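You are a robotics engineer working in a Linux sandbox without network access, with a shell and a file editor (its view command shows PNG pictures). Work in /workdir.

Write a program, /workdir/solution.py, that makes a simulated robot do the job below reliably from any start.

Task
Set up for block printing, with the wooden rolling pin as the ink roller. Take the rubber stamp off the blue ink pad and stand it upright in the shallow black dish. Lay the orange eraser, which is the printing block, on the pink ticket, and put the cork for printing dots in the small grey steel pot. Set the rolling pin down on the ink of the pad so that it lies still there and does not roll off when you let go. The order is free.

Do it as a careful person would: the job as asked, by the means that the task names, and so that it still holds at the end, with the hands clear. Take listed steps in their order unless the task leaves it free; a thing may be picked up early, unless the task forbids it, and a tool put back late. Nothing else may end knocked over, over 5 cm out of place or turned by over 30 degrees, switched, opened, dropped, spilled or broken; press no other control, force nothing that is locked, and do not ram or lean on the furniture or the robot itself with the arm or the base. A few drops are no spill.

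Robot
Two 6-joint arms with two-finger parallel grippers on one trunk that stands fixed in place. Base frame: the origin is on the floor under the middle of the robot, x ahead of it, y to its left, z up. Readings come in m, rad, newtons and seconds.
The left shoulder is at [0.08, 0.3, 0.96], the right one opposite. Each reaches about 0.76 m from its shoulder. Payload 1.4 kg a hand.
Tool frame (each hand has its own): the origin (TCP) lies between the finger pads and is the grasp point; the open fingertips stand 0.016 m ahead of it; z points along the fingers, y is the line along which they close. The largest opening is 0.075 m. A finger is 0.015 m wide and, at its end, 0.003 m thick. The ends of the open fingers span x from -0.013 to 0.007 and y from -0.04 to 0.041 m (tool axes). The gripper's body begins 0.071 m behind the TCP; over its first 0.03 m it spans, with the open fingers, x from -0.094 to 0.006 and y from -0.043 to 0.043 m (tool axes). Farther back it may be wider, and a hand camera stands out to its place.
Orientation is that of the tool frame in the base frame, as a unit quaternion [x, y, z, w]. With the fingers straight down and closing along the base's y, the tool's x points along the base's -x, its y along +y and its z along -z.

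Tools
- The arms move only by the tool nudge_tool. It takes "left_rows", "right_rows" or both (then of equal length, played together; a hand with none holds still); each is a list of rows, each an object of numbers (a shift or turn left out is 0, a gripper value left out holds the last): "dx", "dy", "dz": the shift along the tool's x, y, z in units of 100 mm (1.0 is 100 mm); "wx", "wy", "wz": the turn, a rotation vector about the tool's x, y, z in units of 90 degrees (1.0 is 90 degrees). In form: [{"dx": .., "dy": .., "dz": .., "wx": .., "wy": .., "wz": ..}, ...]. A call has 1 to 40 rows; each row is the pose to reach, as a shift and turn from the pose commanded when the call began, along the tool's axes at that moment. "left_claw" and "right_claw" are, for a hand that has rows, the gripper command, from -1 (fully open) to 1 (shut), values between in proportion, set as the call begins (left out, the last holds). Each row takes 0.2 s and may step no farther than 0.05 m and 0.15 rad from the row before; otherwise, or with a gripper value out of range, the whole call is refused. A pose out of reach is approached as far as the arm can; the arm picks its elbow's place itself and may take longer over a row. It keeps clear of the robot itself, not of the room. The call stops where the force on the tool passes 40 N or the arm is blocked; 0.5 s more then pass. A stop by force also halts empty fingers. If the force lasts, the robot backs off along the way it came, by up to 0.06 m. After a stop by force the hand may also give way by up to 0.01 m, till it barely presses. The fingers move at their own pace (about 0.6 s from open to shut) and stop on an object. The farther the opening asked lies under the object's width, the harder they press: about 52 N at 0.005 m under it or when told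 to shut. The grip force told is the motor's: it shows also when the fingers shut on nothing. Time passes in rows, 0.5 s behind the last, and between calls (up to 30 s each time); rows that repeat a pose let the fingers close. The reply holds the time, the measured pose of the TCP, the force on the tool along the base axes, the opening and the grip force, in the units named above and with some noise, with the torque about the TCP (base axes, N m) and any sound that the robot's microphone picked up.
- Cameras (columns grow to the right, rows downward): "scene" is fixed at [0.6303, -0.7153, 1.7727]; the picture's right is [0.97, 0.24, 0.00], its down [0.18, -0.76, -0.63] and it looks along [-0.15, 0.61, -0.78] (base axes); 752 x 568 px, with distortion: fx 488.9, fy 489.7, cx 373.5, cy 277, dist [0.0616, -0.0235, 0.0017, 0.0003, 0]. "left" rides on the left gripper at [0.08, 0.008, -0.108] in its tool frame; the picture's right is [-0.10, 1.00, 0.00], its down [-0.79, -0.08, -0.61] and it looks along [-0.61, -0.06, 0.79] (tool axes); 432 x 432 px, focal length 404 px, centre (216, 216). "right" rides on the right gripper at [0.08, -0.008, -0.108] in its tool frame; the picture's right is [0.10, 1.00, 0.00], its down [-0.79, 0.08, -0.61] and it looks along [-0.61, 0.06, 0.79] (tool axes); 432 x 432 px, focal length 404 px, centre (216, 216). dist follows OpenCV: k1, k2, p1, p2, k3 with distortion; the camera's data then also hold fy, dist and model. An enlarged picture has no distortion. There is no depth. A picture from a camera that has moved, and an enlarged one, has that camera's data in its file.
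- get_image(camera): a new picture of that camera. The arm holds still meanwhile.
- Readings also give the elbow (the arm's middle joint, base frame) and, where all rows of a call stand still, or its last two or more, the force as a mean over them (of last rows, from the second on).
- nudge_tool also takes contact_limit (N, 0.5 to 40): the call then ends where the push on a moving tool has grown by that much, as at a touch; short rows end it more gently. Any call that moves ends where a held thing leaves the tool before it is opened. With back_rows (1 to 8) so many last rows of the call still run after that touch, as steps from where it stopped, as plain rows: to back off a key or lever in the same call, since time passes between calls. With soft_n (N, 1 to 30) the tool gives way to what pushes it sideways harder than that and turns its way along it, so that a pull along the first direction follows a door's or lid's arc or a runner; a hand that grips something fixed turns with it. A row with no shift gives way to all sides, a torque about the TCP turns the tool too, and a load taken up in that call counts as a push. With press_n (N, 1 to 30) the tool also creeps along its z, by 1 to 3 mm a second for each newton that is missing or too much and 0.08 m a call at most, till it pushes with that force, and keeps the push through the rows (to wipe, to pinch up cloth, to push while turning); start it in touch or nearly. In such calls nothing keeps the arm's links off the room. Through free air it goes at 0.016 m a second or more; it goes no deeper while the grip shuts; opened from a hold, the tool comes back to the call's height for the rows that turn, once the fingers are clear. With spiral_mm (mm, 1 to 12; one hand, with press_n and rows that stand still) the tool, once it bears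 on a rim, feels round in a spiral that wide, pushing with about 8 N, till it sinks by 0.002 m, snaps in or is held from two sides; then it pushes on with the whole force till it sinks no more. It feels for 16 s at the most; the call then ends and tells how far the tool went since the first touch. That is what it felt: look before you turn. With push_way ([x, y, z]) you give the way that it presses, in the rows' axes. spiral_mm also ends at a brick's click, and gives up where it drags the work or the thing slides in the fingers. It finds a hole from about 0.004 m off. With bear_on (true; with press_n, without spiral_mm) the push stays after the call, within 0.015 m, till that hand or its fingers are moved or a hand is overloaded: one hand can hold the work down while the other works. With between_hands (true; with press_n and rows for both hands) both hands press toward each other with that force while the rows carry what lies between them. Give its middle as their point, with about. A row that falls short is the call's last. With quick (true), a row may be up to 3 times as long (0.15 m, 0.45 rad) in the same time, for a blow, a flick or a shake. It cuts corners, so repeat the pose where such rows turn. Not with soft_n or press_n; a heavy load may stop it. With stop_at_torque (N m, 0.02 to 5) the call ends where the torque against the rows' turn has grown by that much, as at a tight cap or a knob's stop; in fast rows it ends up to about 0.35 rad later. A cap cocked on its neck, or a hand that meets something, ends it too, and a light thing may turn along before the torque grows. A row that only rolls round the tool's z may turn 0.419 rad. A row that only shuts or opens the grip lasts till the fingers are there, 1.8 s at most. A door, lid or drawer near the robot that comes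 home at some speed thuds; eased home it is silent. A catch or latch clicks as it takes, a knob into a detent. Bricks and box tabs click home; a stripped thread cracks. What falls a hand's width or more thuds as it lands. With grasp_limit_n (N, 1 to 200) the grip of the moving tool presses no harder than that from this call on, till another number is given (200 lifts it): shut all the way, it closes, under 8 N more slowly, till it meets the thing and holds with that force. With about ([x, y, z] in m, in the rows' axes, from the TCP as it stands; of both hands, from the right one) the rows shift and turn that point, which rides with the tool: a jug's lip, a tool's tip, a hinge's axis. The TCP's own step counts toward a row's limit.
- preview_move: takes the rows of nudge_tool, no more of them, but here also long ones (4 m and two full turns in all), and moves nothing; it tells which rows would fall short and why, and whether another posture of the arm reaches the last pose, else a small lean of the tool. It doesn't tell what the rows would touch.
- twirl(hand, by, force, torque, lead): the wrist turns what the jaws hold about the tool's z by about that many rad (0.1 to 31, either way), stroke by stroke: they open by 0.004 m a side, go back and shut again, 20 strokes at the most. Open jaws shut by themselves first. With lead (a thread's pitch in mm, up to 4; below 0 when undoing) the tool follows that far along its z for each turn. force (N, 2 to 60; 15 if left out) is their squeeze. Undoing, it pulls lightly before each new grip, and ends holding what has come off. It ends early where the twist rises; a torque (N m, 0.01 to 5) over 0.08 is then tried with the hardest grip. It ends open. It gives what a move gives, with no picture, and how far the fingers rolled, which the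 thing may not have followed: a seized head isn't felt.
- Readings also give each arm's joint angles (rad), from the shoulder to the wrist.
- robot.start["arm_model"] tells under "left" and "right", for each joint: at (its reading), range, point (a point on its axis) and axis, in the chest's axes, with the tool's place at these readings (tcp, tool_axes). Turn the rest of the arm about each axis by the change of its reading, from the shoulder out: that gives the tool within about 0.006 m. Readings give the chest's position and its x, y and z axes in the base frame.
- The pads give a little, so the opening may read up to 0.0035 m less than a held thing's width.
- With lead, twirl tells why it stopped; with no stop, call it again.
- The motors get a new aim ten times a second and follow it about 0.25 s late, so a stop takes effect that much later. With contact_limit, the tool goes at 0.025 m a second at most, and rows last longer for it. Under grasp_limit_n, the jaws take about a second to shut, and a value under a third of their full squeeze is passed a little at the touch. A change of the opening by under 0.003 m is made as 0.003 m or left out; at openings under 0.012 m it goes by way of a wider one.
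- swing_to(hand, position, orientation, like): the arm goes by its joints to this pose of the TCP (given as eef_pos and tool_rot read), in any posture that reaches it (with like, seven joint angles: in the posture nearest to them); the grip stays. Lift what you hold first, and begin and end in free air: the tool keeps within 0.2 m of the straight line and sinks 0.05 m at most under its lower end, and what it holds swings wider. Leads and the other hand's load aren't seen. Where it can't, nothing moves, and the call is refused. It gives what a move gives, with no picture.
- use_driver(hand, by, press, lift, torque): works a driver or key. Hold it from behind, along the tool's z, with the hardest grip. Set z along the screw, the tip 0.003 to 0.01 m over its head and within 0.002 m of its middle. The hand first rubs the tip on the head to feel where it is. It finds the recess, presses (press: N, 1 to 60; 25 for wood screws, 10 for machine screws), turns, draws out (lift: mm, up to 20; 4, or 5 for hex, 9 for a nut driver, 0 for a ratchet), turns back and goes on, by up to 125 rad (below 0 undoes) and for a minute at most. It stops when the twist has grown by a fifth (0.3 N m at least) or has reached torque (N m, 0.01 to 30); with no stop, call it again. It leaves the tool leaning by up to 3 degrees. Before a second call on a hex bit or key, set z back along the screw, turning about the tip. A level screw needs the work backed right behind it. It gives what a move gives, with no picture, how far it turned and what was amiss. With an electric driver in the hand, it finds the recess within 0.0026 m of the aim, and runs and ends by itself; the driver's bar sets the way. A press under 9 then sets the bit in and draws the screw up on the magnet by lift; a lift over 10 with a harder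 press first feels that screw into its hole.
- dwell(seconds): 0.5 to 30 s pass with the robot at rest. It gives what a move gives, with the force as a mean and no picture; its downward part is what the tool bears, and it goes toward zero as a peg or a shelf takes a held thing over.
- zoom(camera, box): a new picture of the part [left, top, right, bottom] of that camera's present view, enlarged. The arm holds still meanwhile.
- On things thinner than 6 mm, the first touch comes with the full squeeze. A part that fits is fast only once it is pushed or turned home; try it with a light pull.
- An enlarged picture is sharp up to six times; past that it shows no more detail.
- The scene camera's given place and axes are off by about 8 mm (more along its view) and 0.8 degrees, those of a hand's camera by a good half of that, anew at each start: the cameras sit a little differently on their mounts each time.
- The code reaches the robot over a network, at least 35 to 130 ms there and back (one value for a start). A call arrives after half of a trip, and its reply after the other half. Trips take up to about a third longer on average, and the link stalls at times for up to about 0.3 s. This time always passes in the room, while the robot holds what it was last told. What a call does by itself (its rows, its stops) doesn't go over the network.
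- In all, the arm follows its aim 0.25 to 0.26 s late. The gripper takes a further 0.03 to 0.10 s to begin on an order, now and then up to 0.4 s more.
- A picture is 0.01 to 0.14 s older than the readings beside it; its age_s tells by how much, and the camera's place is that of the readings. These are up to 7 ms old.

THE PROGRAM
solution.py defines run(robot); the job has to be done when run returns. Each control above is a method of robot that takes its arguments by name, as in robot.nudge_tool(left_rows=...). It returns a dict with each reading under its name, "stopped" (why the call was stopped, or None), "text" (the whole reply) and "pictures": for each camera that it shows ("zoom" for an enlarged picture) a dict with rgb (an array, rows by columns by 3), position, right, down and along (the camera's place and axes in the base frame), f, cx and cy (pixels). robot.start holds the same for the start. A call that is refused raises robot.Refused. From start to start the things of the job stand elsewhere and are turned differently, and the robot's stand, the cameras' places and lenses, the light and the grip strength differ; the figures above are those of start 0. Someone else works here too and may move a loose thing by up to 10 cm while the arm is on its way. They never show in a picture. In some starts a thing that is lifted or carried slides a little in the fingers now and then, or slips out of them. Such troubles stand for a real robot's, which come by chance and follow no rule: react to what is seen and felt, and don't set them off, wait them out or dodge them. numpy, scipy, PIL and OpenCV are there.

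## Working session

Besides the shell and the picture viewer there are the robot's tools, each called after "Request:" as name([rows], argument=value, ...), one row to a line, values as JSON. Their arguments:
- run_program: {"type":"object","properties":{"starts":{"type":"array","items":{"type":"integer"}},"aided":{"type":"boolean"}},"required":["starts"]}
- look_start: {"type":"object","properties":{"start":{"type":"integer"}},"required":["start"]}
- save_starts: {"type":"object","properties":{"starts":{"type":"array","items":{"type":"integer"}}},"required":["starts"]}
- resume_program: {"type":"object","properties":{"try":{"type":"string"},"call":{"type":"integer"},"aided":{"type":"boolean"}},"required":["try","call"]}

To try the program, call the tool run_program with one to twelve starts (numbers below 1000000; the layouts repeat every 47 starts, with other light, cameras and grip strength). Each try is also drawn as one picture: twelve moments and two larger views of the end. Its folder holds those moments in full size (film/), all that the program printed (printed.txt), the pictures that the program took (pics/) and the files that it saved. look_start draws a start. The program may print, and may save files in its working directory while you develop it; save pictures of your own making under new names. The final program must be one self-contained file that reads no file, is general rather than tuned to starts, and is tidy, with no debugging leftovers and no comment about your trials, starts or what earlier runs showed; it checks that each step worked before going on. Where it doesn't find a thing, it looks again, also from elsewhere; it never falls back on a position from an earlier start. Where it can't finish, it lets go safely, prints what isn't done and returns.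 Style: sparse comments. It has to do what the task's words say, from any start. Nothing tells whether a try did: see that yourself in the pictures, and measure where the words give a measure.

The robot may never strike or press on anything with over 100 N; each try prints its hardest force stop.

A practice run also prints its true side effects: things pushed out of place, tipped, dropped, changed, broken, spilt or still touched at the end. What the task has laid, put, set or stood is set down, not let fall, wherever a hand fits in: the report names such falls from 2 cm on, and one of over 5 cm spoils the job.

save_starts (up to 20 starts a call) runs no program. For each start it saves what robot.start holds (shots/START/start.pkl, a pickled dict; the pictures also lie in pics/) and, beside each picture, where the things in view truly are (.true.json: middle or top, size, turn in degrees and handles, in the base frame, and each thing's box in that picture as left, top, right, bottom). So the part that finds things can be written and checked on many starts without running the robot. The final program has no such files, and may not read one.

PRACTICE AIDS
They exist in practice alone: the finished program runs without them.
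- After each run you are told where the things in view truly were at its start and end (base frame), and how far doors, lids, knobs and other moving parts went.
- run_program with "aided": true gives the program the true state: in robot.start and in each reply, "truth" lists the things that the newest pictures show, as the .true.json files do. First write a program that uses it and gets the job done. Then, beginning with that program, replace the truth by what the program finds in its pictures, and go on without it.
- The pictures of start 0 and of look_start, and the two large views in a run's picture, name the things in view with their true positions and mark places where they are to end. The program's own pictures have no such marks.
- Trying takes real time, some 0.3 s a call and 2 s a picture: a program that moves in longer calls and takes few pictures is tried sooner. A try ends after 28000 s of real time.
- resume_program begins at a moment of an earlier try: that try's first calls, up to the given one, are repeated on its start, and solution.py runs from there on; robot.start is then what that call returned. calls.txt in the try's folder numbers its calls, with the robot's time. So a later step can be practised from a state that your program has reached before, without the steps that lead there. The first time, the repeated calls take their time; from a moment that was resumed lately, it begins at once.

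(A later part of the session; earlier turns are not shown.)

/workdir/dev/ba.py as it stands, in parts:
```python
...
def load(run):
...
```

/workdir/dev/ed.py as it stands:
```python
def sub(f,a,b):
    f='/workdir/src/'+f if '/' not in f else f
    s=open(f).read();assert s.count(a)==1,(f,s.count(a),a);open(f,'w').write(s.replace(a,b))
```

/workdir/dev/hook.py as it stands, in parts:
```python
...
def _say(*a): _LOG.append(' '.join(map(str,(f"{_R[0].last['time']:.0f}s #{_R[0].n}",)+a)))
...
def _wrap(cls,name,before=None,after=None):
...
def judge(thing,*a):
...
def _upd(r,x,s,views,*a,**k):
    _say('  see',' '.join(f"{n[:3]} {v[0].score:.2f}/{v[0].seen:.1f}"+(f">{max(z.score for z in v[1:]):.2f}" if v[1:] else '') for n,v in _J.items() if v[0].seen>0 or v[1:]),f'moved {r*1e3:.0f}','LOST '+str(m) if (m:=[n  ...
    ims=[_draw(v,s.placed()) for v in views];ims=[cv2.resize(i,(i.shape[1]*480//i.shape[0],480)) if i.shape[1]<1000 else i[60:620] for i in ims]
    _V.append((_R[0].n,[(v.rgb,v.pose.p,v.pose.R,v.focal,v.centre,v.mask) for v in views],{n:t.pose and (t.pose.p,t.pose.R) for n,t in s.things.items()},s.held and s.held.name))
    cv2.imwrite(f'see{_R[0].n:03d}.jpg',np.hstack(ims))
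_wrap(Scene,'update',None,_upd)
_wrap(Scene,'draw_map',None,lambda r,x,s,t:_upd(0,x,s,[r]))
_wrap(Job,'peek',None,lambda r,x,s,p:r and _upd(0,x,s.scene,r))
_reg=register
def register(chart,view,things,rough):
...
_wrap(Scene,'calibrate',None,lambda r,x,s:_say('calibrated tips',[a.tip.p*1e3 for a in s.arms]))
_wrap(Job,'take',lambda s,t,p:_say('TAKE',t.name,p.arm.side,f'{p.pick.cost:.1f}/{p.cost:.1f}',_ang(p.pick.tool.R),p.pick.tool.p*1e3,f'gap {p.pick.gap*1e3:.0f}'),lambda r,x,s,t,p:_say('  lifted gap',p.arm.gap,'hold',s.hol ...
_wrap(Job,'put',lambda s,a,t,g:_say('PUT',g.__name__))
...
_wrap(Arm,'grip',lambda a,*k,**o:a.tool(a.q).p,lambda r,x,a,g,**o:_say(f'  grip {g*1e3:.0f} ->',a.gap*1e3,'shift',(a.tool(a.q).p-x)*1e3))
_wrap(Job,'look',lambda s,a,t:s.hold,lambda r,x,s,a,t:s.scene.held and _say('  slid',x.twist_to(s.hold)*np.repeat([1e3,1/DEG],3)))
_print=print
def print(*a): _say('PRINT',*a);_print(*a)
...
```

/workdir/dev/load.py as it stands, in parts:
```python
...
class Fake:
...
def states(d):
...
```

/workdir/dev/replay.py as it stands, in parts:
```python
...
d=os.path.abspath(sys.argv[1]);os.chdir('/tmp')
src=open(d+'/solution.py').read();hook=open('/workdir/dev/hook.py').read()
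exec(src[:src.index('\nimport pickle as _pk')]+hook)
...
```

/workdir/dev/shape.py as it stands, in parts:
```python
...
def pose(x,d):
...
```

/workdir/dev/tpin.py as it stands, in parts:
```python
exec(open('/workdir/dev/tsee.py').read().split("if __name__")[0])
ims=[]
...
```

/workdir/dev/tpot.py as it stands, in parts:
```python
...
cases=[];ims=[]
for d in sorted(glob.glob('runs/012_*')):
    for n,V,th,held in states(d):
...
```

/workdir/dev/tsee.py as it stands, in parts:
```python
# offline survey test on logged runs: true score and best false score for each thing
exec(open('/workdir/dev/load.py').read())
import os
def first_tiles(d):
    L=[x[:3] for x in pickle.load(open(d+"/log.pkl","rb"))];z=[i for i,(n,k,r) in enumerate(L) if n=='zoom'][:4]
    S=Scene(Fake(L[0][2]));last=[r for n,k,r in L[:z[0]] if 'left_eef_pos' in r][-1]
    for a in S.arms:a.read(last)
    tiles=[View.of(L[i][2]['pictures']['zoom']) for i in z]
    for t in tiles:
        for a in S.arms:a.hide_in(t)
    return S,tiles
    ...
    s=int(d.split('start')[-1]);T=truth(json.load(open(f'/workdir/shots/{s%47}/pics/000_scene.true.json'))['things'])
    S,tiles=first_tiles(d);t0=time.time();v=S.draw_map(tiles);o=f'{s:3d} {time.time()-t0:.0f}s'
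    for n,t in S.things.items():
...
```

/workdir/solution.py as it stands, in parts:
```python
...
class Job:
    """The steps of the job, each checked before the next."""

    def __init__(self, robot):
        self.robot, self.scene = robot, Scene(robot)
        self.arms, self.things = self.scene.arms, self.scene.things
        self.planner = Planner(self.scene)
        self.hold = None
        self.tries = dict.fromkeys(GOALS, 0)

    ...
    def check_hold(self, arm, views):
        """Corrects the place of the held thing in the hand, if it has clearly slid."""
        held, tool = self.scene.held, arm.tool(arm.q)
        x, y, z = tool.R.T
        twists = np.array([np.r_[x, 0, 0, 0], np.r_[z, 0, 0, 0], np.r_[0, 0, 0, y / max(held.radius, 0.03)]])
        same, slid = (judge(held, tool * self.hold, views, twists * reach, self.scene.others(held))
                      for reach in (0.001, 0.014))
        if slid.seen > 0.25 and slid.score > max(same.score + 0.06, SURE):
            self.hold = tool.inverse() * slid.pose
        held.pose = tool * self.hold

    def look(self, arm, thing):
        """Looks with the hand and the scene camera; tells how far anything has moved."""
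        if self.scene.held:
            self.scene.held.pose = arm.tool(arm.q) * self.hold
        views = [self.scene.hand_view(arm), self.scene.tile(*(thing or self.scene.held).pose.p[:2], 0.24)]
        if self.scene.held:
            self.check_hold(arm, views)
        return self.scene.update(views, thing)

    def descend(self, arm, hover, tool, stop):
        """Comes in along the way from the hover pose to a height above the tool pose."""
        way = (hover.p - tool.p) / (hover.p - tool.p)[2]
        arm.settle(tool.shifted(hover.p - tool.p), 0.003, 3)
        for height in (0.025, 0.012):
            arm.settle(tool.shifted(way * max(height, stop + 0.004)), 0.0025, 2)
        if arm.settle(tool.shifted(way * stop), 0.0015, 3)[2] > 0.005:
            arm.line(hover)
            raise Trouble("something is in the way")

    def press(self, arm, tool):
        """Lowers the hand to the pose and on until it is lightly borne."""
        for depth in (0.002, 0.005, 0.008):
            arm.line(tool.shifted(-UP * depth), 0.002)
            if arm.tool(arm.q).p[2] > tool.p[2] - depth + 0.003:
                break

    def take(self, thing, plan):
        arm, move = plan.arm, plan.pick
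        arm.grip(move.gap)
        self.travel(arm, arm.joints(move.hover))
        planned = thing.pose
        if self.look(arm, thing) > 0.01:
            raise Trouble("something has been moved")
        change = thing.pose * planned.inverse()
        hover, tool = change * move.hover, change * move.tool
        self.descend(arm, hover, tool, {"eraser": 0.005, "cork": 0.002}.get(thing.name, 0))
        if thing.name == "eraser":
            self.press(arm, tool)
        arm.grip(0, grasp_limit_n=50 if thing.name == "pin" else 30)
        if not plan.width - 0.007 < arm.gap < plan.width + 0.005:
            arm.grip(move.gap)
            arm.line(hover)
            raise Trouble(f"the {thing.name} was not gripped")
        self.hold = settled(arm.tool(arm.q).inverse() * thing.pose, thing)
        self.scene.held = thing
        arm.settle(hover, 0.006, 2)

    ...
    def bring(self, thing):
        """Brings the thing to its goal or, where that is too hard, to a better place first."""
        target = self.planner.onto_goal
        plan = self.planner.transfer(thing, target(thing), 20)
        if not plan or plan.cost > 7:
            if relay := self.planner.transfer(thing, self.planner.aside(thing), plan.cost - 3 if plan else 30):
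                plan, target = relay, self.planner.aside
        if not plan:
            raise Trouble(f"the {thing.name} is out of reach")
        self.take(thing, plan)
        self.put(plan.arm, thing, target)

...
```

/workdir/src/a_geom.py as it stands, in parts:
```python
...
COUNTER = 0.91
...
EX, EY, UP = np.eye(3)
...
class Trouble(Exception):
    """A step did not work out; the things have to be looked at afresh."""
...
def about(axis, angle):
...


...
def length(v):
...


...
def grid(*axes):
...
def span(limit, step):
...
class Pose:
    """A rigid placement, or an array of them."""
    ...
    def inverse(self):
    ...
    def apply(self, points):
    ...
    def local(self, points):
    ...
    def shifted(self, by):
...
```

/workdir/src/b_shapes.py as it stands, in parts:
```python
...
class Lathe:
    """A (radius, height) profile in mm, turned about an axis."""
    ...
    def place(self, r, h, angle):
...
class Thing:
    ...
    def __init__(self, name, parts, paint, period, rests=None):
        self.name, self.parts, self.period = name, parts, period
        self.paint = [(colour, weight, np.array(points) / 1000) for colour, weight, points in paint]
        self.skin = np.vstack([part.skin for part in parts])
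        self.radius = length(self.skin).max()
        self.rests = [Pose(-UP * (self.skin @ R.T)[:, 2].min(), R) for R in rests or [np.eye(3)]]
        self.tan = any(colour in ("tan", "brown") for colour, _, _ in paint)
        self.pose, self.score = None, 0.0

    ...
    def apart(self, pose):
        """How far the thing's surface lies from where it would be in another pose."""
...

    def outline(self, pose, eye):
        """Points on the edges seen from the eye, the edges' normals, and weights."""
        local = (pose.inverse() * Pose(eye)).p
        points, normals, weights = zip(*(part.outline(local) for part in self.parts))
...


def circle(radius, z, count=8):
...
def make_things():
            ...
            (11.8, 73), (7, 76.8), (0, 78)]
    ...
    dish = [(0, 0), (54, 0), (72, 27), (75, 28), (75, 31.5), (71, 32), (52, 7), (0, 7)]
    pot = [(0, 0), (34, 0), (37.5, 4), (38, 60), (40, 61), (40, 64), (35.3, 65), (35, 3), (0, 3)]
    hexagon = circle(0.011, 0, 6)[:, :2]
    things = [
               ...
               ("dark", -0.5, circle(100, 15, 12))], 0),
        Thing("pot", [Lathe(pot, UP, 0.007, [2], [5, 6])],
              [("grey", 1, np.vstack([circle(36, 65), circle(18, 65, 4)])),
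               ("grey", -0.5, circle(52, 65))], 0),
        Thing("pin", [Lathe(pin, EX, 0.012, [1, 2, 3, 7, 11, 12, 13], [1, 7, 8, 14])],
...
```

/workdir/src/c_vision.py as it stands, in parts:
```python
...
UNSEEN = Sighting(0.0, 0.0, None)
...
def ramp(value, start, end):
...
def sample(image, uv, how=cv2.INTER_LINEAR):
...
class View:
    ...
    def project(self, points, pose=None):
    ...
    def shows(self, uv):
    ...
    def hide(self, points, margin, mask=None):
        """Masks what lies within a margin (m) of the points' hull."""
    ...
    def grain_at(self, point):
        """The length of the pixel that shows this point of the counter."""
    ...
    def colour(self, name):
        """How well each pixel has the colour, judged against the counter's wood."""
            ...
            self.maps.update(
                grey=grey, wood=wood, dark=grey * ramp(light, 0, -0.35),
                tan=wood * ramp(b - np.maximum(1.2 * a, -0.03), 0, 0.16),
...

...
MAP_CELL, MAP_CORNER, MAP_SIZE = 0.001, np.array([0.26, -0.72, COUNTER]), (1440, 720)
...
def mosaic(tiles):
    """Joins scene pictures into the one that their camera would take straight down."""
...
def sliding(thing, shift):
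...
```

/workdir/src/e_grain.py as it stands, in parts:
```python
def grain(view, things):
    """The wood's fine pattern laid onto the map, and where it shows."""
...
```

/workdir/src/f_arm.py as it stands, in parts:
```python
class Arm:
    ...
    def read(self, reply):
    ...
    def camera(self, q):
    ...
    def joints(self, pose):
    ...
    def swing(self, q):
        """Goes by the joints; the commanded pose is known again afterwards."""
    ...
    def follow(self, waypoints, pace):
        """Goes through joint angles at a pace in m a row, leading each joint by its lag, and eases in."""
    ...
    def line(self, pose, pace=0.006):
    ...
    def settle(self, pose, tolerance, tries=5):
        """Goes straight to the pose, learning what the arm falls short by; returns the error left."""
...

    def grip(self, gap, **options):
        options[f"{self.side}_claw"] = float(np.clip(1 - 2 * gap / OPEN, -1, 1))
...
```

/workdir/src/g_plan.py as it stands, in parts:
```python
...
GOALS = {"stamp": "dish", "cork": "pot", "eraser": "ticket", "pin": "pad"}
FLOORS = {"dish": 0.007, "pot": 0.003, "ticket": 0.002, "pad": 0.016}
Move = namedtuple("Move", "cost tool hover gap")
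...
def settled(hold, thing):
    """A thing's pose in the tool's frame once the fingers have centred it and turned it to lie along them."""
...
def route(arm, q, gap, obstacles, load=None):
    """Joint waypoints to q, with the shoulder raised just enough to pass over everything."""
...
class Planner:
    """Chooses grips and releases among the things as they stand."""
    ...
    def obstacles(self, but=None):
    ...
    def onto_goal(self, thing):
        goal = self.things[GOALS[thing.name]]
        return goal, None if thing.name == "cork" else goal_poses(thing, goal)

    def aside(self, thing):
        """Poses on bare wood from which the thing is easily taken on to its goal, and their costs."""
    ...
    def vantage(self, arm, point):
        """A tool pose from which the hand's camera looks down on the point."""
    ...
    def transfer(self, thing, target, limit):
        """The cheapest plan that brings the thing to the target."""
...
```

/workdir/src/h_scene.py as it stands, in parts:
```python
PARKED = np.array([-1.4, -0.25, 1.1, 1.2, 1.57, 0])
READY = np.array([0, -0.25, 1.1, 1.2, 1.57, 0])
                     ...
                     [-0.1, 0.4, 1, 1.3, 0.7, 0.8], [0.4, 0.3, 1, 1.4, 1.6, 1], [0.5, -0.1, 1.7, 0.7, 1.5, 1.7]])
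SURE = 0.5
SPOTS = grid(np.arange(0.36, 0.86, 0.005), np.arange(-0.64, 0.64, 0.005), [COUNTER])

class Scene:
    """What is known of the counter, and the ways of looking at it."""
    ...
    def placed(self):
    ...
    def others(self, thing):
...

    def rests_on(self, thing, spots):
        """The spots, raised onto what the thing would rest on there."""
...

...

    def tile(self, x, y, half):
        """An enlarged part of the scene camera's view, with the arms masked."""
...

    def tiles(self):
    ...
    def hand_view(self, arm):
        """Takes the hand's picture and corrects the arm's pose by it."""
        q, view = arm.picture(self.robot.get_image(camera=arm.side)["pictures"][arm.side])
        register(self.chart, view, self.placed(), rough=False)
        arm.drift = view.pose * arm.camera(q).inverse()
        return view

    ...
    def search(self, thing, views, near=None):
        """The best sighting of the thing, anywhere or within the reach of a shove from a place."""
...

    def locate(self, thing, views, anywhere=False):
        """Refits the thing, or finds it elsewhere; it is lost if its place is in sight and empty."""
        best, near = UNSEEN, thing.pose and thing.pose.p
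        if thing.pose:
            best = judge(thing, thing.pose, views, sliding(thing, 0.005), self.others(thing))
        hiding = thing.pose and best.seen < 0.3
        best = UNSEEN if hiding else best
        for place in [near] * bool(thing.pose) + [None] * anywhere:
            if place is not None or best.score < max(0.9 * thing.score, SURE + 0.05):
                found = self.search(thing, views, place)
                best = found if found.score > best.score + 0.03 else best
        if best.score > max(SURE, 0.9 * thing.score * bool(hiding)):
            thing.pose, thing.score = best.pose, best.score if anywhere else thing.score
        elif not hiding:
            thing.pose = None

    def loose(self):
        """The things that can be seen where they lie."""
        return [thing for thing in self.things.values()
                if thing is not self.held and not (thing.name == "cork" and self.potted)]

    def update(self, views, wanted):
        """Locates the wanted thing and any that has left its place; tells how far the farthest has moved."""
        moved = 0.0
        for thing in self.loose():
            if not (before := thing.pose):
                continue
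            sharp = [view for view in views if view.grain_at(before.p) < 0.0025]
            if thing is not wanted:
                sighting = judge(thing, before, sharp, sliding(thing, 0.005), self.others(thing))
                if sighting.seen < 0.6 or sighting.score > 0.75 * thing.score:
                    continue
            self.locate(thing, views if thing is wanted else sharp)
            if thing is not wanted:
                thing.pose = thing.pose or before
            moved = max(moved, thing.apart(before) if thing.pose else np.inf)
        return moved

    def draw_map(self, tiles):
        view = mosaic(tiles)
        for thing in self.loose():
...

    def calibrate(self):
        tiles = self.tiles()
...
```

View /workdir/dev/s.png

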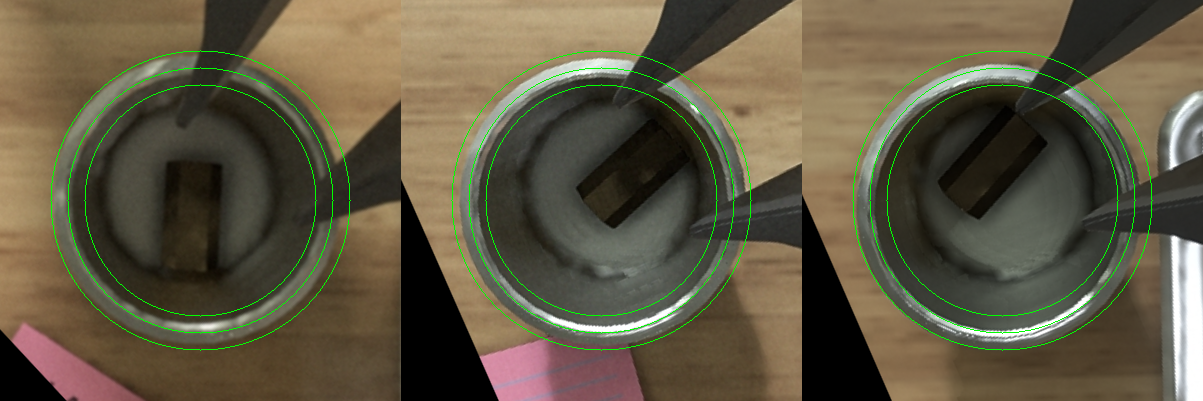

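```bash
cd /workdir; python3 - <<'E'
exec(open('dev/ed.py').read())
sub('b_shapes.py','pot = [(0, 0), (34, 0), (37.5, 4), (38, 60), (40, 61), (40, 64), (35.3, 65), (35, 3), (0, 3)]','pot = [(0, 0), (35, 0), (39.5, 4), (40, 60), (42.8, 63), (40, 66), (37.5, 64.5), (36, 60), (36, 3), (0, 3)]')
sub('b_shapes.py','''Lathe(pot, UP, 0.007, [2], [5, 6])],
              [("grey", 1, np.vstack([circle(36, 65), circle(18, 65, 4)])),
               ("grey", -0.5, circle(52, 65))], 0),''','''Lathe(pot, UP, 0.007, [2], [4, 6])],
              [("grey", 0.6, circle(40, 66, 12)), ("shade", 0.5, circle(22, 65)),
               ("grey", -0.4, circle(54, 65)), ("dark", -0.2, circle(40, 66, 12))], 0),''')
sub('b_shapes.py','''    def outline(self, pose, eye):''','''    def shift_from(self, pose):
        """The smallest slide on the counter that takes the thing from a pose to where it lies."""
        angle = (self.pose.yaw - pose.yaw + np.pi / 2) % np.pi - np.pi / 2 if self.period else 0
        return Pose(self.pose.p, about(UP, angle)) * Pose(-pose.p)

    def outline(self, pose, eye):''')
sub('c_vision.py','grey=grey, wood=wood,','grey=grey, wood=wood, shade=ramp(light, -0.2, -0.6),')
s=open('src/h_scene.py').read()
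a,b=s.index('    def locate('),s.index('    def calibrate(')
s=s[:a]+'''    def locate(self, thing, views, anywhere=False):
        """Refits the thing, or finds it elsewhere; it is lost if its place is in sight and empty."""
        stay = judge(thing, thing.pose, views, sliding(thing, 0.005), self.others(thing)) if thing.pose else UNSEEN
        best = stay if stay.seen > 0.3 else UNSEEN
        for near in ([thing.pose.p] if thing.pose else []) + [None] * anywhere:
            if near is not None or best.score < max(0.85 * thing.score, SURE):
                found = self.search(thing, views, near)
                if found.score > max(best.score + 0.03, SURE, 0.75 * thing.score):
                    best = found
        if best.score > STILL_THERE:
            thing.pose, thing.score = best.pose, max(thing.score, best.score * anywhere)
        elif stay.seen > 0.3:
            thing.pose = None

    def loose(self):
        """The things that can be seen where they lie."""
        return [thing for thing in self.things.values()
                if thing is not self.held and not (thing.name == "cork" and self.potted)]

    def update(self, views, wanted):
        """Locates the wanted thing and any that has left its place; tells how far the farthest has moved."""
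        moved = 0.0
        for thing in self.loose():
            if not (before := thing.pose):
                continue
            sharp = [view for view in views if view.grain_at(before.p) < 0.0025]
            if thing is not wanted:
                sighting = judge(thing, before, sharp, sliding(thing, 0.005), self.others(thing))
                if sighting.seen < 0.6 or sighting.score > 0.7 * thing.score:
                    continue
            self.locate(thing, views if thing is wanted else sharp)
            if thing is not wanted:
                thing.pose = thing.pose or before
            moved = max(moved, thing.apart(before) if thing.pose else np.inf)
        return moved

    def locate_all(self, tiles):
        view = mosaic(tiles)
        for thing in self.loose():
            self.locate(thing, [view], anywhere=True)
        return view

    def draw_map(self, tiles):
        self.chart, wood = grain(self.locate_all(tiles), self.placed())
        wood = cv2.morphologyEx(np.uint8(wood), cv2.MORPH_CLOSE, np.ones((7, 7)))
        self.bare = cv2.distanceTransform(wood, cv2.DIST_L2, 3) * MAP_CELL

    def cork_in_pot(self, view):
        points = grid(span(0.03, 0.002), span(0.03, 0.002), [0.064])
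        uv = view.project(self.things["pot"].pose.apply(points[length(points[:, :2]) < 0.03]))
        return np.mean(view.shows(uv) & (sample(view.colour("grey"), uv) < 0.2)) > 0.06

'''+s[b:]
s=s.replace('SURE = 0.5\n','SURE, STILL_THERE = 0.5, 0.38\n')
open('src/h_scene.py','w').write(s)
s=open('dev/hook.py').read()
s=s.replace("_wrap(Scene,'draw_map',None","_wrap(Scene,'locate_all',None")
open('dev/hook.py','w').write(s)
sub('/workdir/dev/tsee.py','v=S.draw_map(tiles)','v=S.locate_all(tiles)')
E
cat > dev/tpot2.py <<'E'
exec(open('/workdir/dev/load.py').read())
for d in sorted(glob.glob('runs/012_*')):
    st=pickle.load(open(d+'/log.pkl','rb'))[0][2];o=d[-7:];pot=None
    for i,(n,V,th,held) in enumerate(states(d)):
        S=Scene(Fake(st));S.things=th;t=th['pot']
        if i==1:pot=t.pose
        if i<1:continue
        t.pose=pot
        if V[0].rgb.shape[0]>500:
            s=judge(t,pot,V,sliding(t,.008),S.others(t));V[0].hide(pot.apply(t.skin),.004);o+=f' {s.score:.2f}/{S.search(t,V).score:.2f}'
        elif held=='cork' or len(V)==1:
            s=judge(t,pot,V,sliding(t,.008),S.others(t));t.pose=s.pose;v=V[0]
            if held:v.hide(th['cork'].pose.apply(th['cork'].skin),.01)
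            points = grid(span(0.03, 0.002), span(0.03, 0.002), [0.064]);uv = v.project(t.pose.apply(points[length(points[:, :2]) < 0.03]))
            o+=f' [{"held" if held else "peek"} {s.score:.2f} {np.mean(v.shows(uv) & (sample(v.colour("grey"), uv) < 0.2)):.2f}]'
    print(o,flush=True)
E
python3 dev/tpot2.py & python3 dev/tsee.py runs/009*; wait
```

```text
start12 0.84/0.51 0.85/0.50 [held 0.70 0.00]
_start2 0.86/0.51 0.86/0.48 [held 0.67 0.00] [peek 0.71 0.41] 0.95/0.48 0.95/0.45 0.95/0.51
_start3 0.72/0.51
 13 4s tic 0.80 pad 0.71 dis 0.75 pot 0.85 pin 0.63/0.48 sta 0.70/0.00 era 0.86/0.00 cor 0.69/0.51
_start4 0.77/0.52 0.76/0.50 [held 0.67 0.00] [peek 0.70 0.28] 0.72/0.51 0.71/0.52 0.74/0.52 0.74/0.53 0.72/0.54 0.72/0.53
_start5 0.84/0.47 0.84/0.46 [held 0.74 0.00] [peek 0.75 0.32] 0.85/0.47 0.85/0.47
_start9 0.61/0.47 0.60/0.48
  2 3s tic 0.87!37 pad 0.82!50 dis 0.81!63 pot 0.72!36 pin 0.67!53/0.46 sta 0.66!50/0.00 era 0.83!45/0.00 cor 0.63!44/0.42
 31 3s tic 0.88 pad 0.75 dis 0.70!35 pot 0.84 pin 0.72!31/0.48 sta 0.70!34/0.00 era 0.76/0.00 cor 0.63/0.56
  4 3s tic 0.94 pad 0.65 dis 0.78 pot 0.68 pin 0.75/0.52 sta 0.69/0.00 era 0.62/0.00 cor 0.64/0.00
 45 2s tic 0.91 pad 0.75 dis 0.70 pot 0.81 pin 0.63/0.51 sta 0.68/0.00 era 0.86/0.00 cor 0.67/0.40
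  5 3s tic 0.73 pad 0.68!32 dis 0.68!49 pot 0.85 pin 0.57/0.45 sta 0.73!33/0.52 era 0.88/0.00 cor 0.66/0.46
 50 2s tic 0.72!35 pad 0.75 dis 0.74 pot 0.64!44 pin 0.57/0.51 sta 0.66/0.00 era 0.87!35/0.00 cor 0.68/0.42
  9 3s tic 0.92 pad 0.75 dis 0.72 pot 0.62 pin 0.58/0.50 sta 0.70/0.44 era 0.75/0.00 cor 0.61/0.44
```

```bash
cd /workdir; cat > src/i_job.py <<'E'
class Job:
    """The steps of the job, each checked before the next."""

    def __init__(self, robot):
        self.robot, self.scene = robot, Scene(robot)
        self.arms, self.things = self.scene.arms, self.scene.things
        self.planner = Planner(self.scene)
        self.hold = None
        self.tries = dict.fromkeys(GOALS, 0)

    def travel(self, arm, q):
        if abs(arm.q - PARKED).max() < 0.1:
            arm.follow([READY], 0.035)
        held = self.scene.held
        load = self.hold.apply(held.skin[::3]) if held else None
        arm.follow(route(arm, q, arm.gap, self.planner.obstacles(held), load), 0.02 if held else 0.035)

    def park(self, arm):
        if abs(arm.q - PARKED).max() > 0.1:
            self.travel(arm, READY)
            arm.bias, arm.drift = np.zeros(6), Pose()
            arm.follow([PARKED], 0.035)

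    def survey(self):
        for arm in self.arms:
            self.park(arm)
        self.scene.draw_map(self.scene.tiles())

    def peek(self, point):
        """A hand's picture of the point from above, if a hand gets there."""
        moves = [(move, arm) for arm in self.arms if (move := self.planner.vantage(arm, point))]
        if not moves:
            return None
        move, arm = min(moves, key=lambda item: item[0].cost)
        self.park(self.arms[arm is self.arms[0]])
        self.travel(arm, arm.joints(move.tool))
        return self.scene.hand_view(arm)

    def check_pot(self, expected):
        pot = self.things["pot"]
        view = pot.pose and self.peek(pot.pose.p + UP * 0.05)
        if view:
            self.scene.update([view], pot)
        self.scene.potted = self.scene.cork_in_pot(view) if view and pot.pose else expected

    def hunt(self, thing):
        """Looks for a thing with the hands' cameras, from where it was last seen outward."""
        if thing.name == "cork":
            self.check_pot(False)
        points = grid([0.48, 0.66], span(0.45, 0.15), [COUNTER])
        for point in sorted(points, key=lambda p: length(p - thing.last_seen)):
            if thing.pose or thing not in self.scene.loose():
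                break
            if view := self.peek(point):
                self.scene.locate(thing, [view], anywhere=True)
        for arm in self.arms:
            self.park(arm)

    def check_hold(self, arm, views):
        """Corrects the place of the held thing in the hand, if it has clearly slid."""
        held, tool = self.scene.held, arm.tool(arm.q)
        x, y, z = tool.R.T
        twists = np.array([np.r_[x, 0, 0, 0], np.r_[z, 0, 0, 0], np.r_[0, 0, 0, y / max(held.radius, 0.03)]])
        same, slid = (judge(held, tool * self.hold, views, twists * reach, self.scene.others(held))
                      for reach in (0.001, 0.014))
        if slid.seen > 0.25 and slid.score > max(same.score + 0.06, SURE):
            self.hold = tool.inverse() * slid.pose
        held.pose = tool * self.hold

    def look(self, arm, wanted=None):
        """Looks with the hand and the scene camera; tells how far anything has moved."""
        tool, held = arm.tool(arm.q), self.scene.held
        if held:
            held.pose = tool * self.hold
        views = [self.scene.hand_view(arm), self.scene.tile(*tool.p[:2], 0.24)]
        if held:
            self.check_hold(arm, views)
        return self.scene.update(views, wanted)

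    def descend(self, arm, hover, tool, stop):
        """Comes in from the hover pose to a height above the tool pose, looking again halfway."""
        way = hover.p - tool.p
        arm.settle(hover, 0.003, 3)
        arm.settle(tool.shifted(way / 2), 0.0025, 2)
        if self.look(arm) > 0.01:
            raise Trouble("something has been moved")
        arm.settle(tool.shifted(way / way[2] * (stop + 0.008)), 0.0025, 2)
        if arm.settle(tool.shifted(way / way[2] * stop), 0.0015, 3)[2] > 0.006:
            raise Trouble("something is in the way")

    def press(self, arm, tool):
        """Lowers the hand to the pose and on until it is lightly borne."""
        for depth in np.arange(0.002, 0.015, 0.003):
            arm.line(tool.shifted(-UP * depth), 0.002)
            if arm.tool(arm.q).p[2] > tool.p[2] - depth + 0.003:
                break

    def take(self, thing, plan):
        """Grips and lifts the thing; returns the move that would put it back."""
        arm, move, planned = plan.arm, plan.pick, thing.pose
        arm.grip(move.gap)
        self.travel(arm, arm.joints(move.hover))
        if self.look(arm, thing) > 0.01:
            raise Trouble("something has been moved")
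        shift = thing.shift_from(planned)
        hover, tool = shift * move.hover, shift * move.tool
        try:
            self.descend(arm, hover, tool, {"eraser": 0.005, "cork": 0.002}.get(thing.name, 0))
            if thing.name == "eraser":
                self.press(arm, tool)
            arm.grip(0, grasp_limit_n=50 if thing.name == "pin" else 30)
            if not plan.width - 0.007 < arm.gap < plan.width + 0.005:
                raise Trouble(f"the {thing.name} was not gripped")
        except Trouble:
            arm.grip(move.gap)
            arm.line(hover)
            raise
        tool = arm.tool(arm.q)
        self.scene.held, self.hold = thing, settled(tool.inverse() * thing.pose, thing)
        return Move(0, tool, hover, move.gap)

    def line_up(self, arm, thing, target):
        """Carries the thing over its target; returns the release, checked by sight."""
        for _ in range(4):
            goal, poses = target(thing)
            if not (move := self.planner.place(arm, thing, self.hold, arm.gap + 0.002, (goal, poses))):
                raise Trouble(f"the {thing.name} cannot be put there as it is held")
            self.travel(arm, arm.joints(move.hover))
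            planned, hold = goal and goal.pose, self.hold
            moved = self.look(arm, goal)
            if moved == np.inf:
                raise Trouble(f"the {goal.name} has gone from its place")
            if moved < 0.01 and length(self.hold.apply(thing.skin) - hold.apply(thing.skin)).max() < 0.012:
                shift = goal.shift_from(planned) if goal else Pose()
                slip = Pose(hold.p - self.hold.p) if poses else Pose()
                return Move(0, shift * move.tool * slip, shift * move.hover * slip, move.gap), not poses
        raise Trouble(f"the {thing.name} could not be lined up")

    def release(self, arm, thing, move):
        if thing.name == "pin":
            arm.grip(arm.gap + 0.006)
            arm.wait(2)
        arm.grip(move.gap)
        self.scene.held, thing.pose = None, arm.tool(arm.q) * self.hold
        if thing.name == "pin":
            arm.wait(2)
        arm.line(move.hover, 0.004)

    def put(self, arm, thing, target):
        move, into_pot = self.line_up(arm, thing, target)
        try:
            self.descend(arm, move.hover, move.tool, 0 if into_pot else 0.007)
            if not into_pot:
                self.press(arm, move.tool)
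        except Trouble:
            arm.line(move.hover)
            raise
        self.release(arm, thing, move)
        if into_pot:
            thing.pose = None
            self.check_pot(True)

    def confirm_held(self, arm, thing):
        arm.wait(1)
        if self.scene.held and arm.gap < 0.008:
            self.scene.held, thing.pose = None, None
            thing.last_seen = arm.tool(arm.q).p
            raise Trouble(f"the {thing.name} has slipped out")

    def carry(self, arm, thing, target, back):
        """Sets the held thing down at the target or, failing that, aside or where it came from."""
        for attempt, target in enumerate([target] * 3 + [self.planner.aside]):
            try:
                if attempt == 0:
                    arm.settle(back.hover, 0.006, 2)
                elif not self.things[GOALS[thing.name]].pose:
                    self.travel(arm, arm.joints(back.hover))
                    thing.pose = arm.tool(arm.q) * self.hold
                    self.scene.locate_all(self.scene.tiles())
                return self.put(arm, thing, target)
            except Trouble as trouble:
                if not self.scene.held:
                    raise
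                self.confirm_held(arm, thing)
                print(trouble)
        self.travel(arm, arm.joints(back.hover))
        arm.settle(back.tool.shifted(UP * 0.007), 0.003, 2)
        self.press(arm, back.tool)
        self.release(arm, thing, back)

    def bring(self, thing):
        """Brings the thing to its goal or, where that is too hard, to a better place first."""
        for needed in (self.things[GOALS[thing.name]], thing):
            if not needed.pose:
                self.hunt(needed)
        if self.scene.is_done(thing.name):
            return
        if not thing.pose:
            raise Trouble(f"the {thing.name} is not to be found")
        target = self.planner.onto_goal
        plan = self.planner.transfer(thing, target(thing), 20)
        if not plan or plan.cost > 7:
            if relay := self.planner.transfer(thing, self.planner.aside(thing), plan.cost - 3 if plan else 30):
                plan, target = relay, self.planner.aside
        if not plan:
            raise Trouble(f"the {thing.name} is out of reach")
        self.carry(plan.arm, thing, target, self.take(thing, plan))

    def work(self):
        for arm in self.arms:
            arm.line(arm.reading.shifted([-0.02, 0, max(0.0, 1.025 - arm.reading.p[2])]), 0.03)
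            arm.follow([PARKED], 0.035)
            arm.swing(PARKED)
        self.scene.calibrate()
        while True:
            self.survey()
            todo = [name for name in GOALS if not self.scene.is_done(name)]
            if "stamp" in todo and self.scene.lies_on("stamp", "pad"):
                todo = [name for name in todo if name != "pin"]
            todo = [name for name in todo if self.tries[name] < 6]
            if not todo:
                return
            name = min(todo, key=lambda name: self.tries[name] // 3)
            self.tries[name] += 1
            try:
                self.bring(self.things[name])
            except Trouble as trouble:
                print(trouble)
                if self.scene.held:
                    return


def run(robot):
    job = Job(robot)
    job.work()
    for name, goal in GOALS.items():
        if not job.scene.is_done(name):
            print(f"not done: the {name} is not in its place ({goal})")
E
python3 - <<'E'
exec(open('/workdir/dev/ed.py').read())
sub('b_shapes.py','self.pose, self.score = None, 0.0','self.pose, self.score, self.last_seen = None, 0.0, np.array([0.7, 0, COUNTER])')
sub('h_scene.py','''            thing.pose, thing.score = best.pose, max(thing.score, best.score * anywhere)
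''','''            thing.pose, thing.last_seen = best.pose, best.pose.p
            thing.score = max(thing.score, best.score * anywhere)
''')
sub('h_scene.py','< 0.2)) > 0.06','< 0.2)) > 0.1')
s=open('/workdir/src/h_scene.py').read()
a,b=s.index('    def rests_on('),s.index('    def tile(')
s=s[:a]+'''    def over(self, name, points, margin=0.0):
        """Which points lie over the floor of the dish, the pot, the ticket or the pad's ink."""
        base = self.things[name].pose
        if not base:
            return np.zeros(points.shape[:-1], bool)
        half, flat = np.array(FLOOR_SIZES[name]) - margin, abs(base.local(points)[..., :2])
        return (flat < half).all(-1) if half.size == 2 else length(flat) < half

    def rests_on(self, thing, spots):
        """The spots, raised onto what the thing would rest on there."""
        spots = spots.copy()
        for name, floor in FLOORS.items() if thing.name in GOALS else []:
            spots[self.over(name, spots), 2] = COUNTER + floor - 0.002 * (name == "pad" and thing.name != "pin")
        return spots

    def lies_on(self, name, base, margin=0.0):
        thing = self.things[name]
        return bool(thing.pose) and thing is not self.held and bool(self.over(base, thing.pose.p, margin))

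    def is_done(self, name):
        if name == "cork":
            return self.potted
        margin = {"stamp": 0.025, "eraser": 0.008, "pin": 0.016}[name]
        return self.lies_on(name, GOALS[name], margin) and self.things[name].pose.R[2, 2] > 0.95 * (name == "stamp") - 1e-3

'''+s[b:]
s=s.replace('''        return self.lies_on(name, GOALS[name], margin) and self.things[name].pose.R[2, 2] > 0.95 * (name == "stamp") - 1e-3''','''        return self.lies_on(name, GOALS[name], margin) and (name != "stamp" or self.things[name].pose.R[2, 2] > 0.9)''')
s=s.replace('SURE, STILL','FLOOR_SIZES = {"dish": 0.055, "pot": 0.035, "ticket": (0.0635, 0.038), "pad": (0.055, 0.036)}\nSURE, STILL')
s=s.replace('''        register(self.chart, view, self.placed(), rough=False)
        arm.drift = view.pose * arm.camera(q).inverse()
''','''        if register(self.chart, view, self.placed(), rough=False):
            arm.drift = view.pose * arm.camera(q).inverse()
        view.pose = arm.drift * arm.camera(q)
''')
open('/workdir/src/h_scene.py','w').write(s)
sub('g_plan.py','''        goal = self.things[GOALS[thing.name]]
        return goal''','''        goal = self.things[GOALS[thing.name]]
        if not goal.pose:
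            raise Trouble(f"the {goal.name} is not to be found")
        return goal''')
sub('f_arm.py','''    def grip(self''','''    def wait(self, seconds):
        self.read(self.robot.dwell(seconds=seconds))

    def grip(self''')
s=open('/workdir/dev/hook.py').read()
s=s.replace("lambda r,x,s,p:r and _upd(0,x,s.scene,r))","lambda r,x,s,p:_say('PEEK',p*1e3,bool(r)))").replace("_say('  lifted gap'","_say('  gripped gap'")
s=s.replace("_wrap(Job,'look',lambda s,a,t:s.hold,lambda r,x,s,a,t:s.scene.held and _say(","_wrap(Job,'look',lambda s,a,*t:s.hold,lambda r,x,s,a,*t:s.scene.held and x is not s.hold and _say(")
s=s.replace("if not t.pose]) else ''","if not t.pose and t in s.loose()]) else ''")
open('/workdir/dev/hook.py','w').write(s)
E
bash dev/mk.sh
```

```text
(no output)
```

Request:
run_program(starts=[101,102,103,104,105,106,107,108,109,110,111,112], aided=true)

```text
start 101: the program ran to its end; ended at 406 s after 213 calls; force stops 0; side effects: none; picture: runs/013_start101/film.png
truly, at the start (base frame, m): rubber stamp middle [0.514, -0.11, 0.963], turned -90.0 degrees; dark dish middle [0.635, -0.318, 0.926], turned 149.0 degrees; eraser middle [0.521, 0.105, 0.916], turned 70.0 degrees; laundry ticket middle [0.585, 0.289, 0.911], turned -33.0 degrees; cork middle [0.618, -0.003, 0.921], turned -51.0 degrees; small steel pot middle [0.439, 0.251, 0.943], turned 9.0 degrees; rolling pin middle [0.425, -0.11, 0.938], turned -90.0 degrees; ink pad top [0.514, -0.11, 0.924], turned -90.0 degrees; ink pad middle [0.55, -0.11, 0.918], turned -90.0 degrees; cupboard door middle [0.427, -0.095, 0.51], turned to 0.0 degrees (shut 0.0, open 94.0)
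truly, at the end (base frame, m): rubber stamp middle [0.633, -0.319, 0.953], turned -63.0 degrees; dark dish middle [0.635, -0.318, 0.926], turned 149.0 degrees; eraser middle [0.588, 0.291, 0.918], turned 103.0 degrees; laundry ticket middle [0.585, 0.289, 0.911], turned -33.0 degrees; cork middle [0.436, 0.241, 0.924], turned -32.0 degrees; small steel pot middle [0.439, 0.251, 0.943], turned 9.0 degrees; rolling pin middle [0.516, -0.108, 0.954], turned -90.0 degrees
truly, parts that move: cupboard door turns from 0 (shut) to 94 (open) degrees: 0 at the start, 0 to 0 on the way, 0 at the end
real 1079 cpu 88 sim 404.3 calls 213

start 102: the program ran to its end; ended at 400 s after 203 calls; force stops 0; side effects: none; picture: runs/013_start102/film.png
truly, at the start (base frame, m): rubber stamp middle [0.514, -0.103, 0.963], turned -90.0 degrees; dark dish middle [0.558, -0.269, 0.926], turned 90.0 degrees; eraser middle [0.629, 0.019, 0.916], turned -8.0 degrees; laundry ticket middle [0.631, 0.269, 0.911], turned -166.0 degrees; cork middle [0.5, 0.112, 0.921], turned -87.0 degrees; small steel pot middle [0.477, 0.217, 0.943], turned 114.0 degrees; rolling pin middle [0.425, -0.103, 0.938], turned -90.0 degrees; ink pad top [0.514, -0.103, 0.924], turned -90.0 degrees; ink pad middle [0.55, -0.103, 0.918], turned -90.0 degrees
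truly, at the end (base frame, m): rubber stamp middle [0.558, -0.266, 0.953], turned -142.0 degrees; dark dish middle [0.558, -0.269, 0.926], turned 90.0 degrees; eraser middle [0.632, 0.272, 0.918], turned -30.0 degrees; laundry ticket middle [0.631, 0.269, 0.911], turned -166.0 degrees; small steel pot middle [0.477, 0.217, 0.943], turned 115.0 degrees; rolling pin middle [0.512, -0.104, 0.954], turned -110.0 degrees
truly, parts that move: cupboard door turns from 0 (shut) to 94 (open) degrees: 0 at the start, 0 to 0 on the way, 0 at the end
real 1062 cpu 87 sim 399.0 calls 203

start 103: the program ran to its end; ended at 401 s after 208 calls; force stops 0; side effects: none; picture: runs/013_start103/film.png
truly, at the start (base frame, m): rubber stamp middle [0.514, -0.14, 0.963], turned -90.0 degrees; dark dish middle [0.687, -0.331, 0.926], turned 90.0 degrees; eraser middle [0.6, -0.031, 0.916], turned -13.0 degrees; laundry ticket middle [0.657, 0.209, 0.911], turned -76.0 degrees; cork middle [0.563, 0.145, 0.921], turned 120.0 degrees; small steel pot middle [0.452, 0.237, 0.943], turned -19.0 degrees; rolling pin middle [0.426, -0.14, 0.938], turned -90.0 degrees; ink pad top [0.514, -0.14, 0.924], turned -90.0 degrees; ink pad middle [0.55, -0.14, 0.918], turned -90.0 degrees; cupboard door middle [0.427, -0.145, 0.51], turned to 0.0 degrees (shut 0.0, open 94.0)
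truly, at the end (base frame, m): rubber stamp middle [0.682, -0.333, 0.953], turned -68.0 degrees; dark dish middle [0.687, -0.331, 0.926], turned 90.0 degrees; eraser middle [0.654, 0.212, 0.918], turned -28.0 degrees; laundry ticket middle [0.657, 0.209, 0.911], turned -76.0 degrees; cork middle [0.446, 0.244, 0.924], turned 82.0 degrees; small steel pot middle [0.452, 0.237, 0.943], turned -19.0 degrees; rolling pin middle [0.518, -0.13, 0.954], turned -91.0 degrees
truly, parts that move: cupboard door turns from 0 (shut) to 94 (open) degrees: 0 at the start, 0 to 0 on the way, 0 at the end; tap lever turns from 0 (shut) to 40 (open) degrees: 0 at the start, 0 to 0 on the way, 0 at the end
real 1039 cpu 82 sim 400.1 calls 208

start 104: the simulator could not run this start; take another

start 105: the program crashed; ended at 449 s after 230 calls; force stops 0; side effects: none; picture: runs/013_start105/film.png
truly, at the start (base frame, m): rubber stamp middle [0.514, -0.135, 0.963], turned -90.0 degrees; dark dish middle [0.641, -0.301, 0.926], turned -94.0 degrees; eraser middle [0.667, -0.031, 0.916], turned 132.0 degrees; laundry ticket middle [0.609, 0.112, 0.911], turned 111.0 degrees; cork middle [0.509, 0.158, 0.921], turned -169.0 degrees; small steel pot middle [0.462, 0.284, 0.943], turned -73.0 degrees; rolling pin middle [0.426, -0.058, 0.938], turned 87.0 degrees; ink pad top [0.514, -0.135, 0.924], turned -90.0 degrees; ink pad middle [0.55, -0.135, 0.918], turned -90.0 degrees
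truly, at the end (base frame, m): rubber stamp middle [0.645, -0.299, 0.953], turned -66.0 degrees; dark dish middle [0.643, -0.301, 0.926], turned -94.0 degrees; eraser middle [0.614, 0.113, 0.918], turned 166.0 degrees; laundry ticket middle [0.612, 0.111, 0.911], turned 111.0 degrees; small steel pot middle [0.462, 0.284, 0.943], turned -73.0 degrees; rolling pin middle [0.514, -0.131, 0.954], turned 80.0 degrees; ink pad top [0.514, -0.135, 0.924], turned -90.0 degrees; ink pad middle [0.55, -0.135, 0.918], turned -90.0 degrees; marker pen middle [0.8, -0.245, 0.919], turned -90.0 degrees; lunch plate middle [0.86, 0.1, 0.922], turned -90.0 degrees
real 1129 cpu 91 sim 449.1 calls 229
Traceback (most recent call last):
  File "solution.py", line 1613, in run
    try:_run(r)
        ~~~~^^^
  File "solution.py", line 1547, in run
    job.work()
    ~~~~~~~~^^
  File "solution.py", line 1528, in work
    self.survey()
    ~~~~~~~~~~~^^
  File "solution.py", line 1338, in survey
    self.park(arm)
    ~~~~~~~~~^^^^^
  File "solution.py", line 1334, in park
    arm.follow([PARKED], 0.035)
    ~~~~~~~~~~^^^^^^^^^^^^^^^^^
  File "solution.py", line 877, in follow
    self.play(self.linkage.forward(np.array(aims)))
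    ~~~~~~~~~^^^^^^^^^^^^^^^^^^^^^^^^^^^^^^^^^^^^^^
  File "solution.py", line 854, in play
    reply = self.robot.nudge_tool(**{f"{self.side}_rows": rows}, **options)
  File "solution.py", line 1562, in g
    r=f(**k);s.log.append((n,k,r));s.n+=1
Refused: row 1 steps farther than a row can; nothing moved

start 106: the program ran to its end; ended at 382 s after 198 calls; force stops 0; side effects: none; picture: runs/013_start106/film.png
truly, at the start (base frame, m): rubber stamp middle [0.514, -0.087, 0.963], turned -90.0 degrees; dark dish middle [0.671, -0.302, 0.926], turned -162.0 degrees; eraser middle [0.61, 0.13, 0.916], turned 131.0 degrees; laundry ticket middle [0.622, 0.298, 0.913], turned -43.0 degrees; cork middle [0.488, 0.076, 0.921], turned -171.0 degrees; small steel pot middle [0.476, 0.207, 0.943], turned 67.0 degrees; rolling pin middle [0.425, -0.087, 0.938], turned -90.0 degrees; ink pad top [0.514, -0.087, 0.924], turned -90.0 degrees; ink pad middle [0.55, -0.087, 0.918], turned -90.0 degrees; cupboard door middle [0.427, -0.145, 0.51], turned to 0.0 degrees (shut 0.0, open 94.0)
truly, at the end (base frame, m): rubber stamp middle [0.677, -0.301, 0.953], turned -67.0 degrees; dark dish middle [0.671, -0.302, 0.926], turned -162.0 degrees; eraser middle [0.63, 0.297, 0.919], turned 179.0 degrees; laundry ticket middle [0.623, 0.296, 0.913], turned -43.0 degrees; small steel pot middle [0.476, 0.207, 0.943], turned 67.0 degrees; rolling pin middle [0.518, -0.084, 0.954], turned -91.0 degrees
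truly, parts that move: cupboard door turns from 0 (shut) to 94 (open) degrees: 0 at the start, 0 to 0 on the way, 0 at the end; tap lever turns from 0 (shut) to 40 (open) degrees: 0 at the start, 0 to 0 on the way, 0 at the end
real 1061 cpu 83 sim 380.7 calls 198

start 107: the program ran to its end; ended at 457 s after 233 calls; force stops 0; side effects: none; picture: runs/013_start107/film.png
truly, at the start (base frame, m): rubber stamp middle [0.575, -0.29, 0.963], turned -90.0 degrees; dark dish middle [0.654, -0.456, 0.926], turned -72.0 degrees; eraser middle [0.717, -0.208, 0.916], turned -108.0 degrees; laundry ticket middle [0.664, 0.07, 0.911], turned -137.0 degrees; cork middle [0.553, -0.09, 0.921], turned 50.0 degrees; small steel pot middle [0.49, 0.09, 0.943], turned -37.0 degrees; rolling pin middle [0.436, -0.254, 0.938], turned 89.0 degrees; ink pad top [0.575, -0.29, 0.924], turned -90.0 degrees; ink pad middle [0.611, -0.29, 0.918], turned -90.0 degrees; cupboard door middle [0.427, -0.245, 0.51], turned to 0.0 degrees (shut 0.0, open 94.0)
truly, at the end (base frame, m): rubber stamp middle [0.657, -0.456, 0.953], turned -84.0 degrees; dark dish middle [0.655, -0.456, 0.926], turned -72.0 degrees; eraser middle [0.636, 0.043, 0.918], turned -45.0 degrees; laundry ticket middle [0.662, 0.069, 0.911], turned -137.0 degrees; cork middle [0.485, 0.099, 0.924], turned 64.0 degrees; small steel pot middle [0.49, 0.09, 0.943], turned -37.0 degrees; rolling pin middle [0.583, -0.294, 0.954], turned 76.0 degrees; ink pad top [0.573, -0.29, 0.924], turned -90.0 degrees
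truly, parts that move: cupboard door turns from 0 (shut) to 94 (open) degrees: 0 at the start, 0 to 0 on the way, 0 at the end
the pin has slipped out
real 1141 cpu 95 sim 455.2 calls 233

start 108: the program ran to its end; ended at 397 s after 203 calls; force stops 0; side effects: none; picture: runs/013_start108/film.png
truly, at the start (base frame, m): rubber stamp middle [0.514, -0.159, 0.963], turned -90.0 degrees; dark dish middle [0.549, -0.308, 0.926], turned -87.0 degrees; eraser middle [0.662, 0.117, 0.916], turned 139.0 degrees; laundry ticket middle [0.542, 0.005, 0.911], turned -97.0 degrees; cork middle [0.459, 0.095, 0.921], turned 118.0 degrees; small steel pot middle [0.424, 0.229, 0.943], turned -93.0 degrees; rolling pin middle [0.411, -0.15, 0.938], turned -86.0 degrees; ink pad top [0.514, -0.159, 0.924], turned -90.0 degrees; ink pad middle [0.55, -0.159, 0.918], turned -90.0 degrees
truly, at the end (base frame, m): rubber stamp middle [0.547, -0.307, 0.953], turned -69.0 degrees; dark dish middle [0.549, -0.308, 0.926], turned -87.0 degrees; eraser middle [0.544, 0.0, 0.918], turned 118.0 degrees; laundry ticket middle [0.542, 0.005, 0.911], turned -97.0 degrees; small steel pot middle [0.424, 0.229, 0.943], turned -93.0 degrees; rolling pin middle [0.512, -0.15, 0.954], turned -120.0 degrees; ink pad top [0.514, -0.159, 0.924], turned -90.0 degrees
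real 1104 cpu 106 sim 395.6 calls 203

start 109: the simulator could not run this start; take another

start 110: the simulator could not run this start; take another

start 111: the program ran to its end; ended at 433 s after 214 calls; force stops 0; side effects: none; picture: runs/013_start111/film.png
truly, at the start (base frame, m): rubber stamp middle [0.569, 0.01, 0.963], turned -90.0 degrees; dark dish middle [0.663, -0.172, 0.926], turned 69.0 degrees; eraser middle [0.682, 0.154, 0.916], turned 95.0 degrees; laundry ticket middle [0.651, 0.411, 0.911], turned 121.0 degrees; cork middle [0.55, 0.097, 0.921], turned 77.0 degrees; small steel pot middle [0.464, 0.432, 0.943], turned 62.0 degrees; rolling pin middle [0.48, 0.01, 0.938], turned -90.0 degrees; ink pad top [0.569, 0.01, 0.924], turned -90.0 degrees; ink pad middle [0.605, 0.01, 0.918], turned -90.0 degrees
truly, at the end (base frame, m): rubber stamp middle [0.669, -0.174, 0.953], turned -111.0 degrees; dark dish middle [0.665, -0.172, 0.926], turned 69.0 degrees; eraser middle [0.655, 0.412, 0.918], turned -151.0 degrees; laundry ticket middle [0.651, 0.411, 0.911], turned 121.0 degrees; cork middle [0.46, 0.422, 0.924], turned 142.0 degrees; small steel pot middle [0.464, 0.432, 0.943], turned 62.0 degrees; rolling pin middle [0.576, -0.014, 0.954], turned -111.0 degrees; ink pad top [0.57, 0.011, 0.924], turned -90.0 degrees
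something has been moved
real 1089 cpu 88 sim 431.2 calls 214

start 112: the program ran to its end; ended at 463 s after 230 calls; force stops 0; side effects: none; picture: runs/013_start112/film.png
truly, at the start (base frame, m): rubber stamp middle [0.514, -0.084, 0.963], turned -90.0 degrees; dark dish middle [0.677, -0.27, 0.926], turned 87.0 degrees; eraser middle [0.624, 0.139, 0.916], turned -26.0 degrees; laundry ticket middle [0.631, 0.276, 0.911], turned 39.0 degrees; cork middle [0.498, -0.004, 0.921], turned 88.0 degrees; small steel pot middle [0.43, 0.277, 0.943], turned -35.0 degrees; rolling pin middle [0.425, -0.084, 0.938], turned -90.0 degrees; ink pad top [0.514, -0.084, 0.924], turned -90.0 degrees; ink pad middle [0.55, -0.084, 0.918], turned -90.0 degrees; cupboard door middle [0.427, -0.145, 0.51], turned to 0.0 degrees (shut 0.0, open 94.0)
truly, at the end (base frame, m): rubber stamp middle [0.686, -0.268, 0.953], turned -72.0 degrees; dark dish middle [0.68, -0.27, 0.926], turned 87.0 degrees; eraser middle [0.633, 0.276, 0.918], turned -16.0 degrees; laundry ticket middle [0.631, 0.275, 0.911], turned 39.0 degrees; cork middle [0.421, 0.278, 0.924], turned 108.0 degrees; small steel pot middle [0.43, 0.277, 0.943], turned -35.0 degrees; rolling pin middle [0.514, -0.083, 0.954], turned -94.0 degrees
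truly, parts that move: cupboard door turns from 0 (shut) to 94 (open) degrees: 0 at the start, 0 to 0 on the way, 0 at the end; tap lever turns from 0 (shut) to 40 (open) degrees: 0 at the start, 0 to 0 on the way, 0 at the end
something has been moved
something has been moved
real 1120 cpu 96 sim 461.6 calls 230
```

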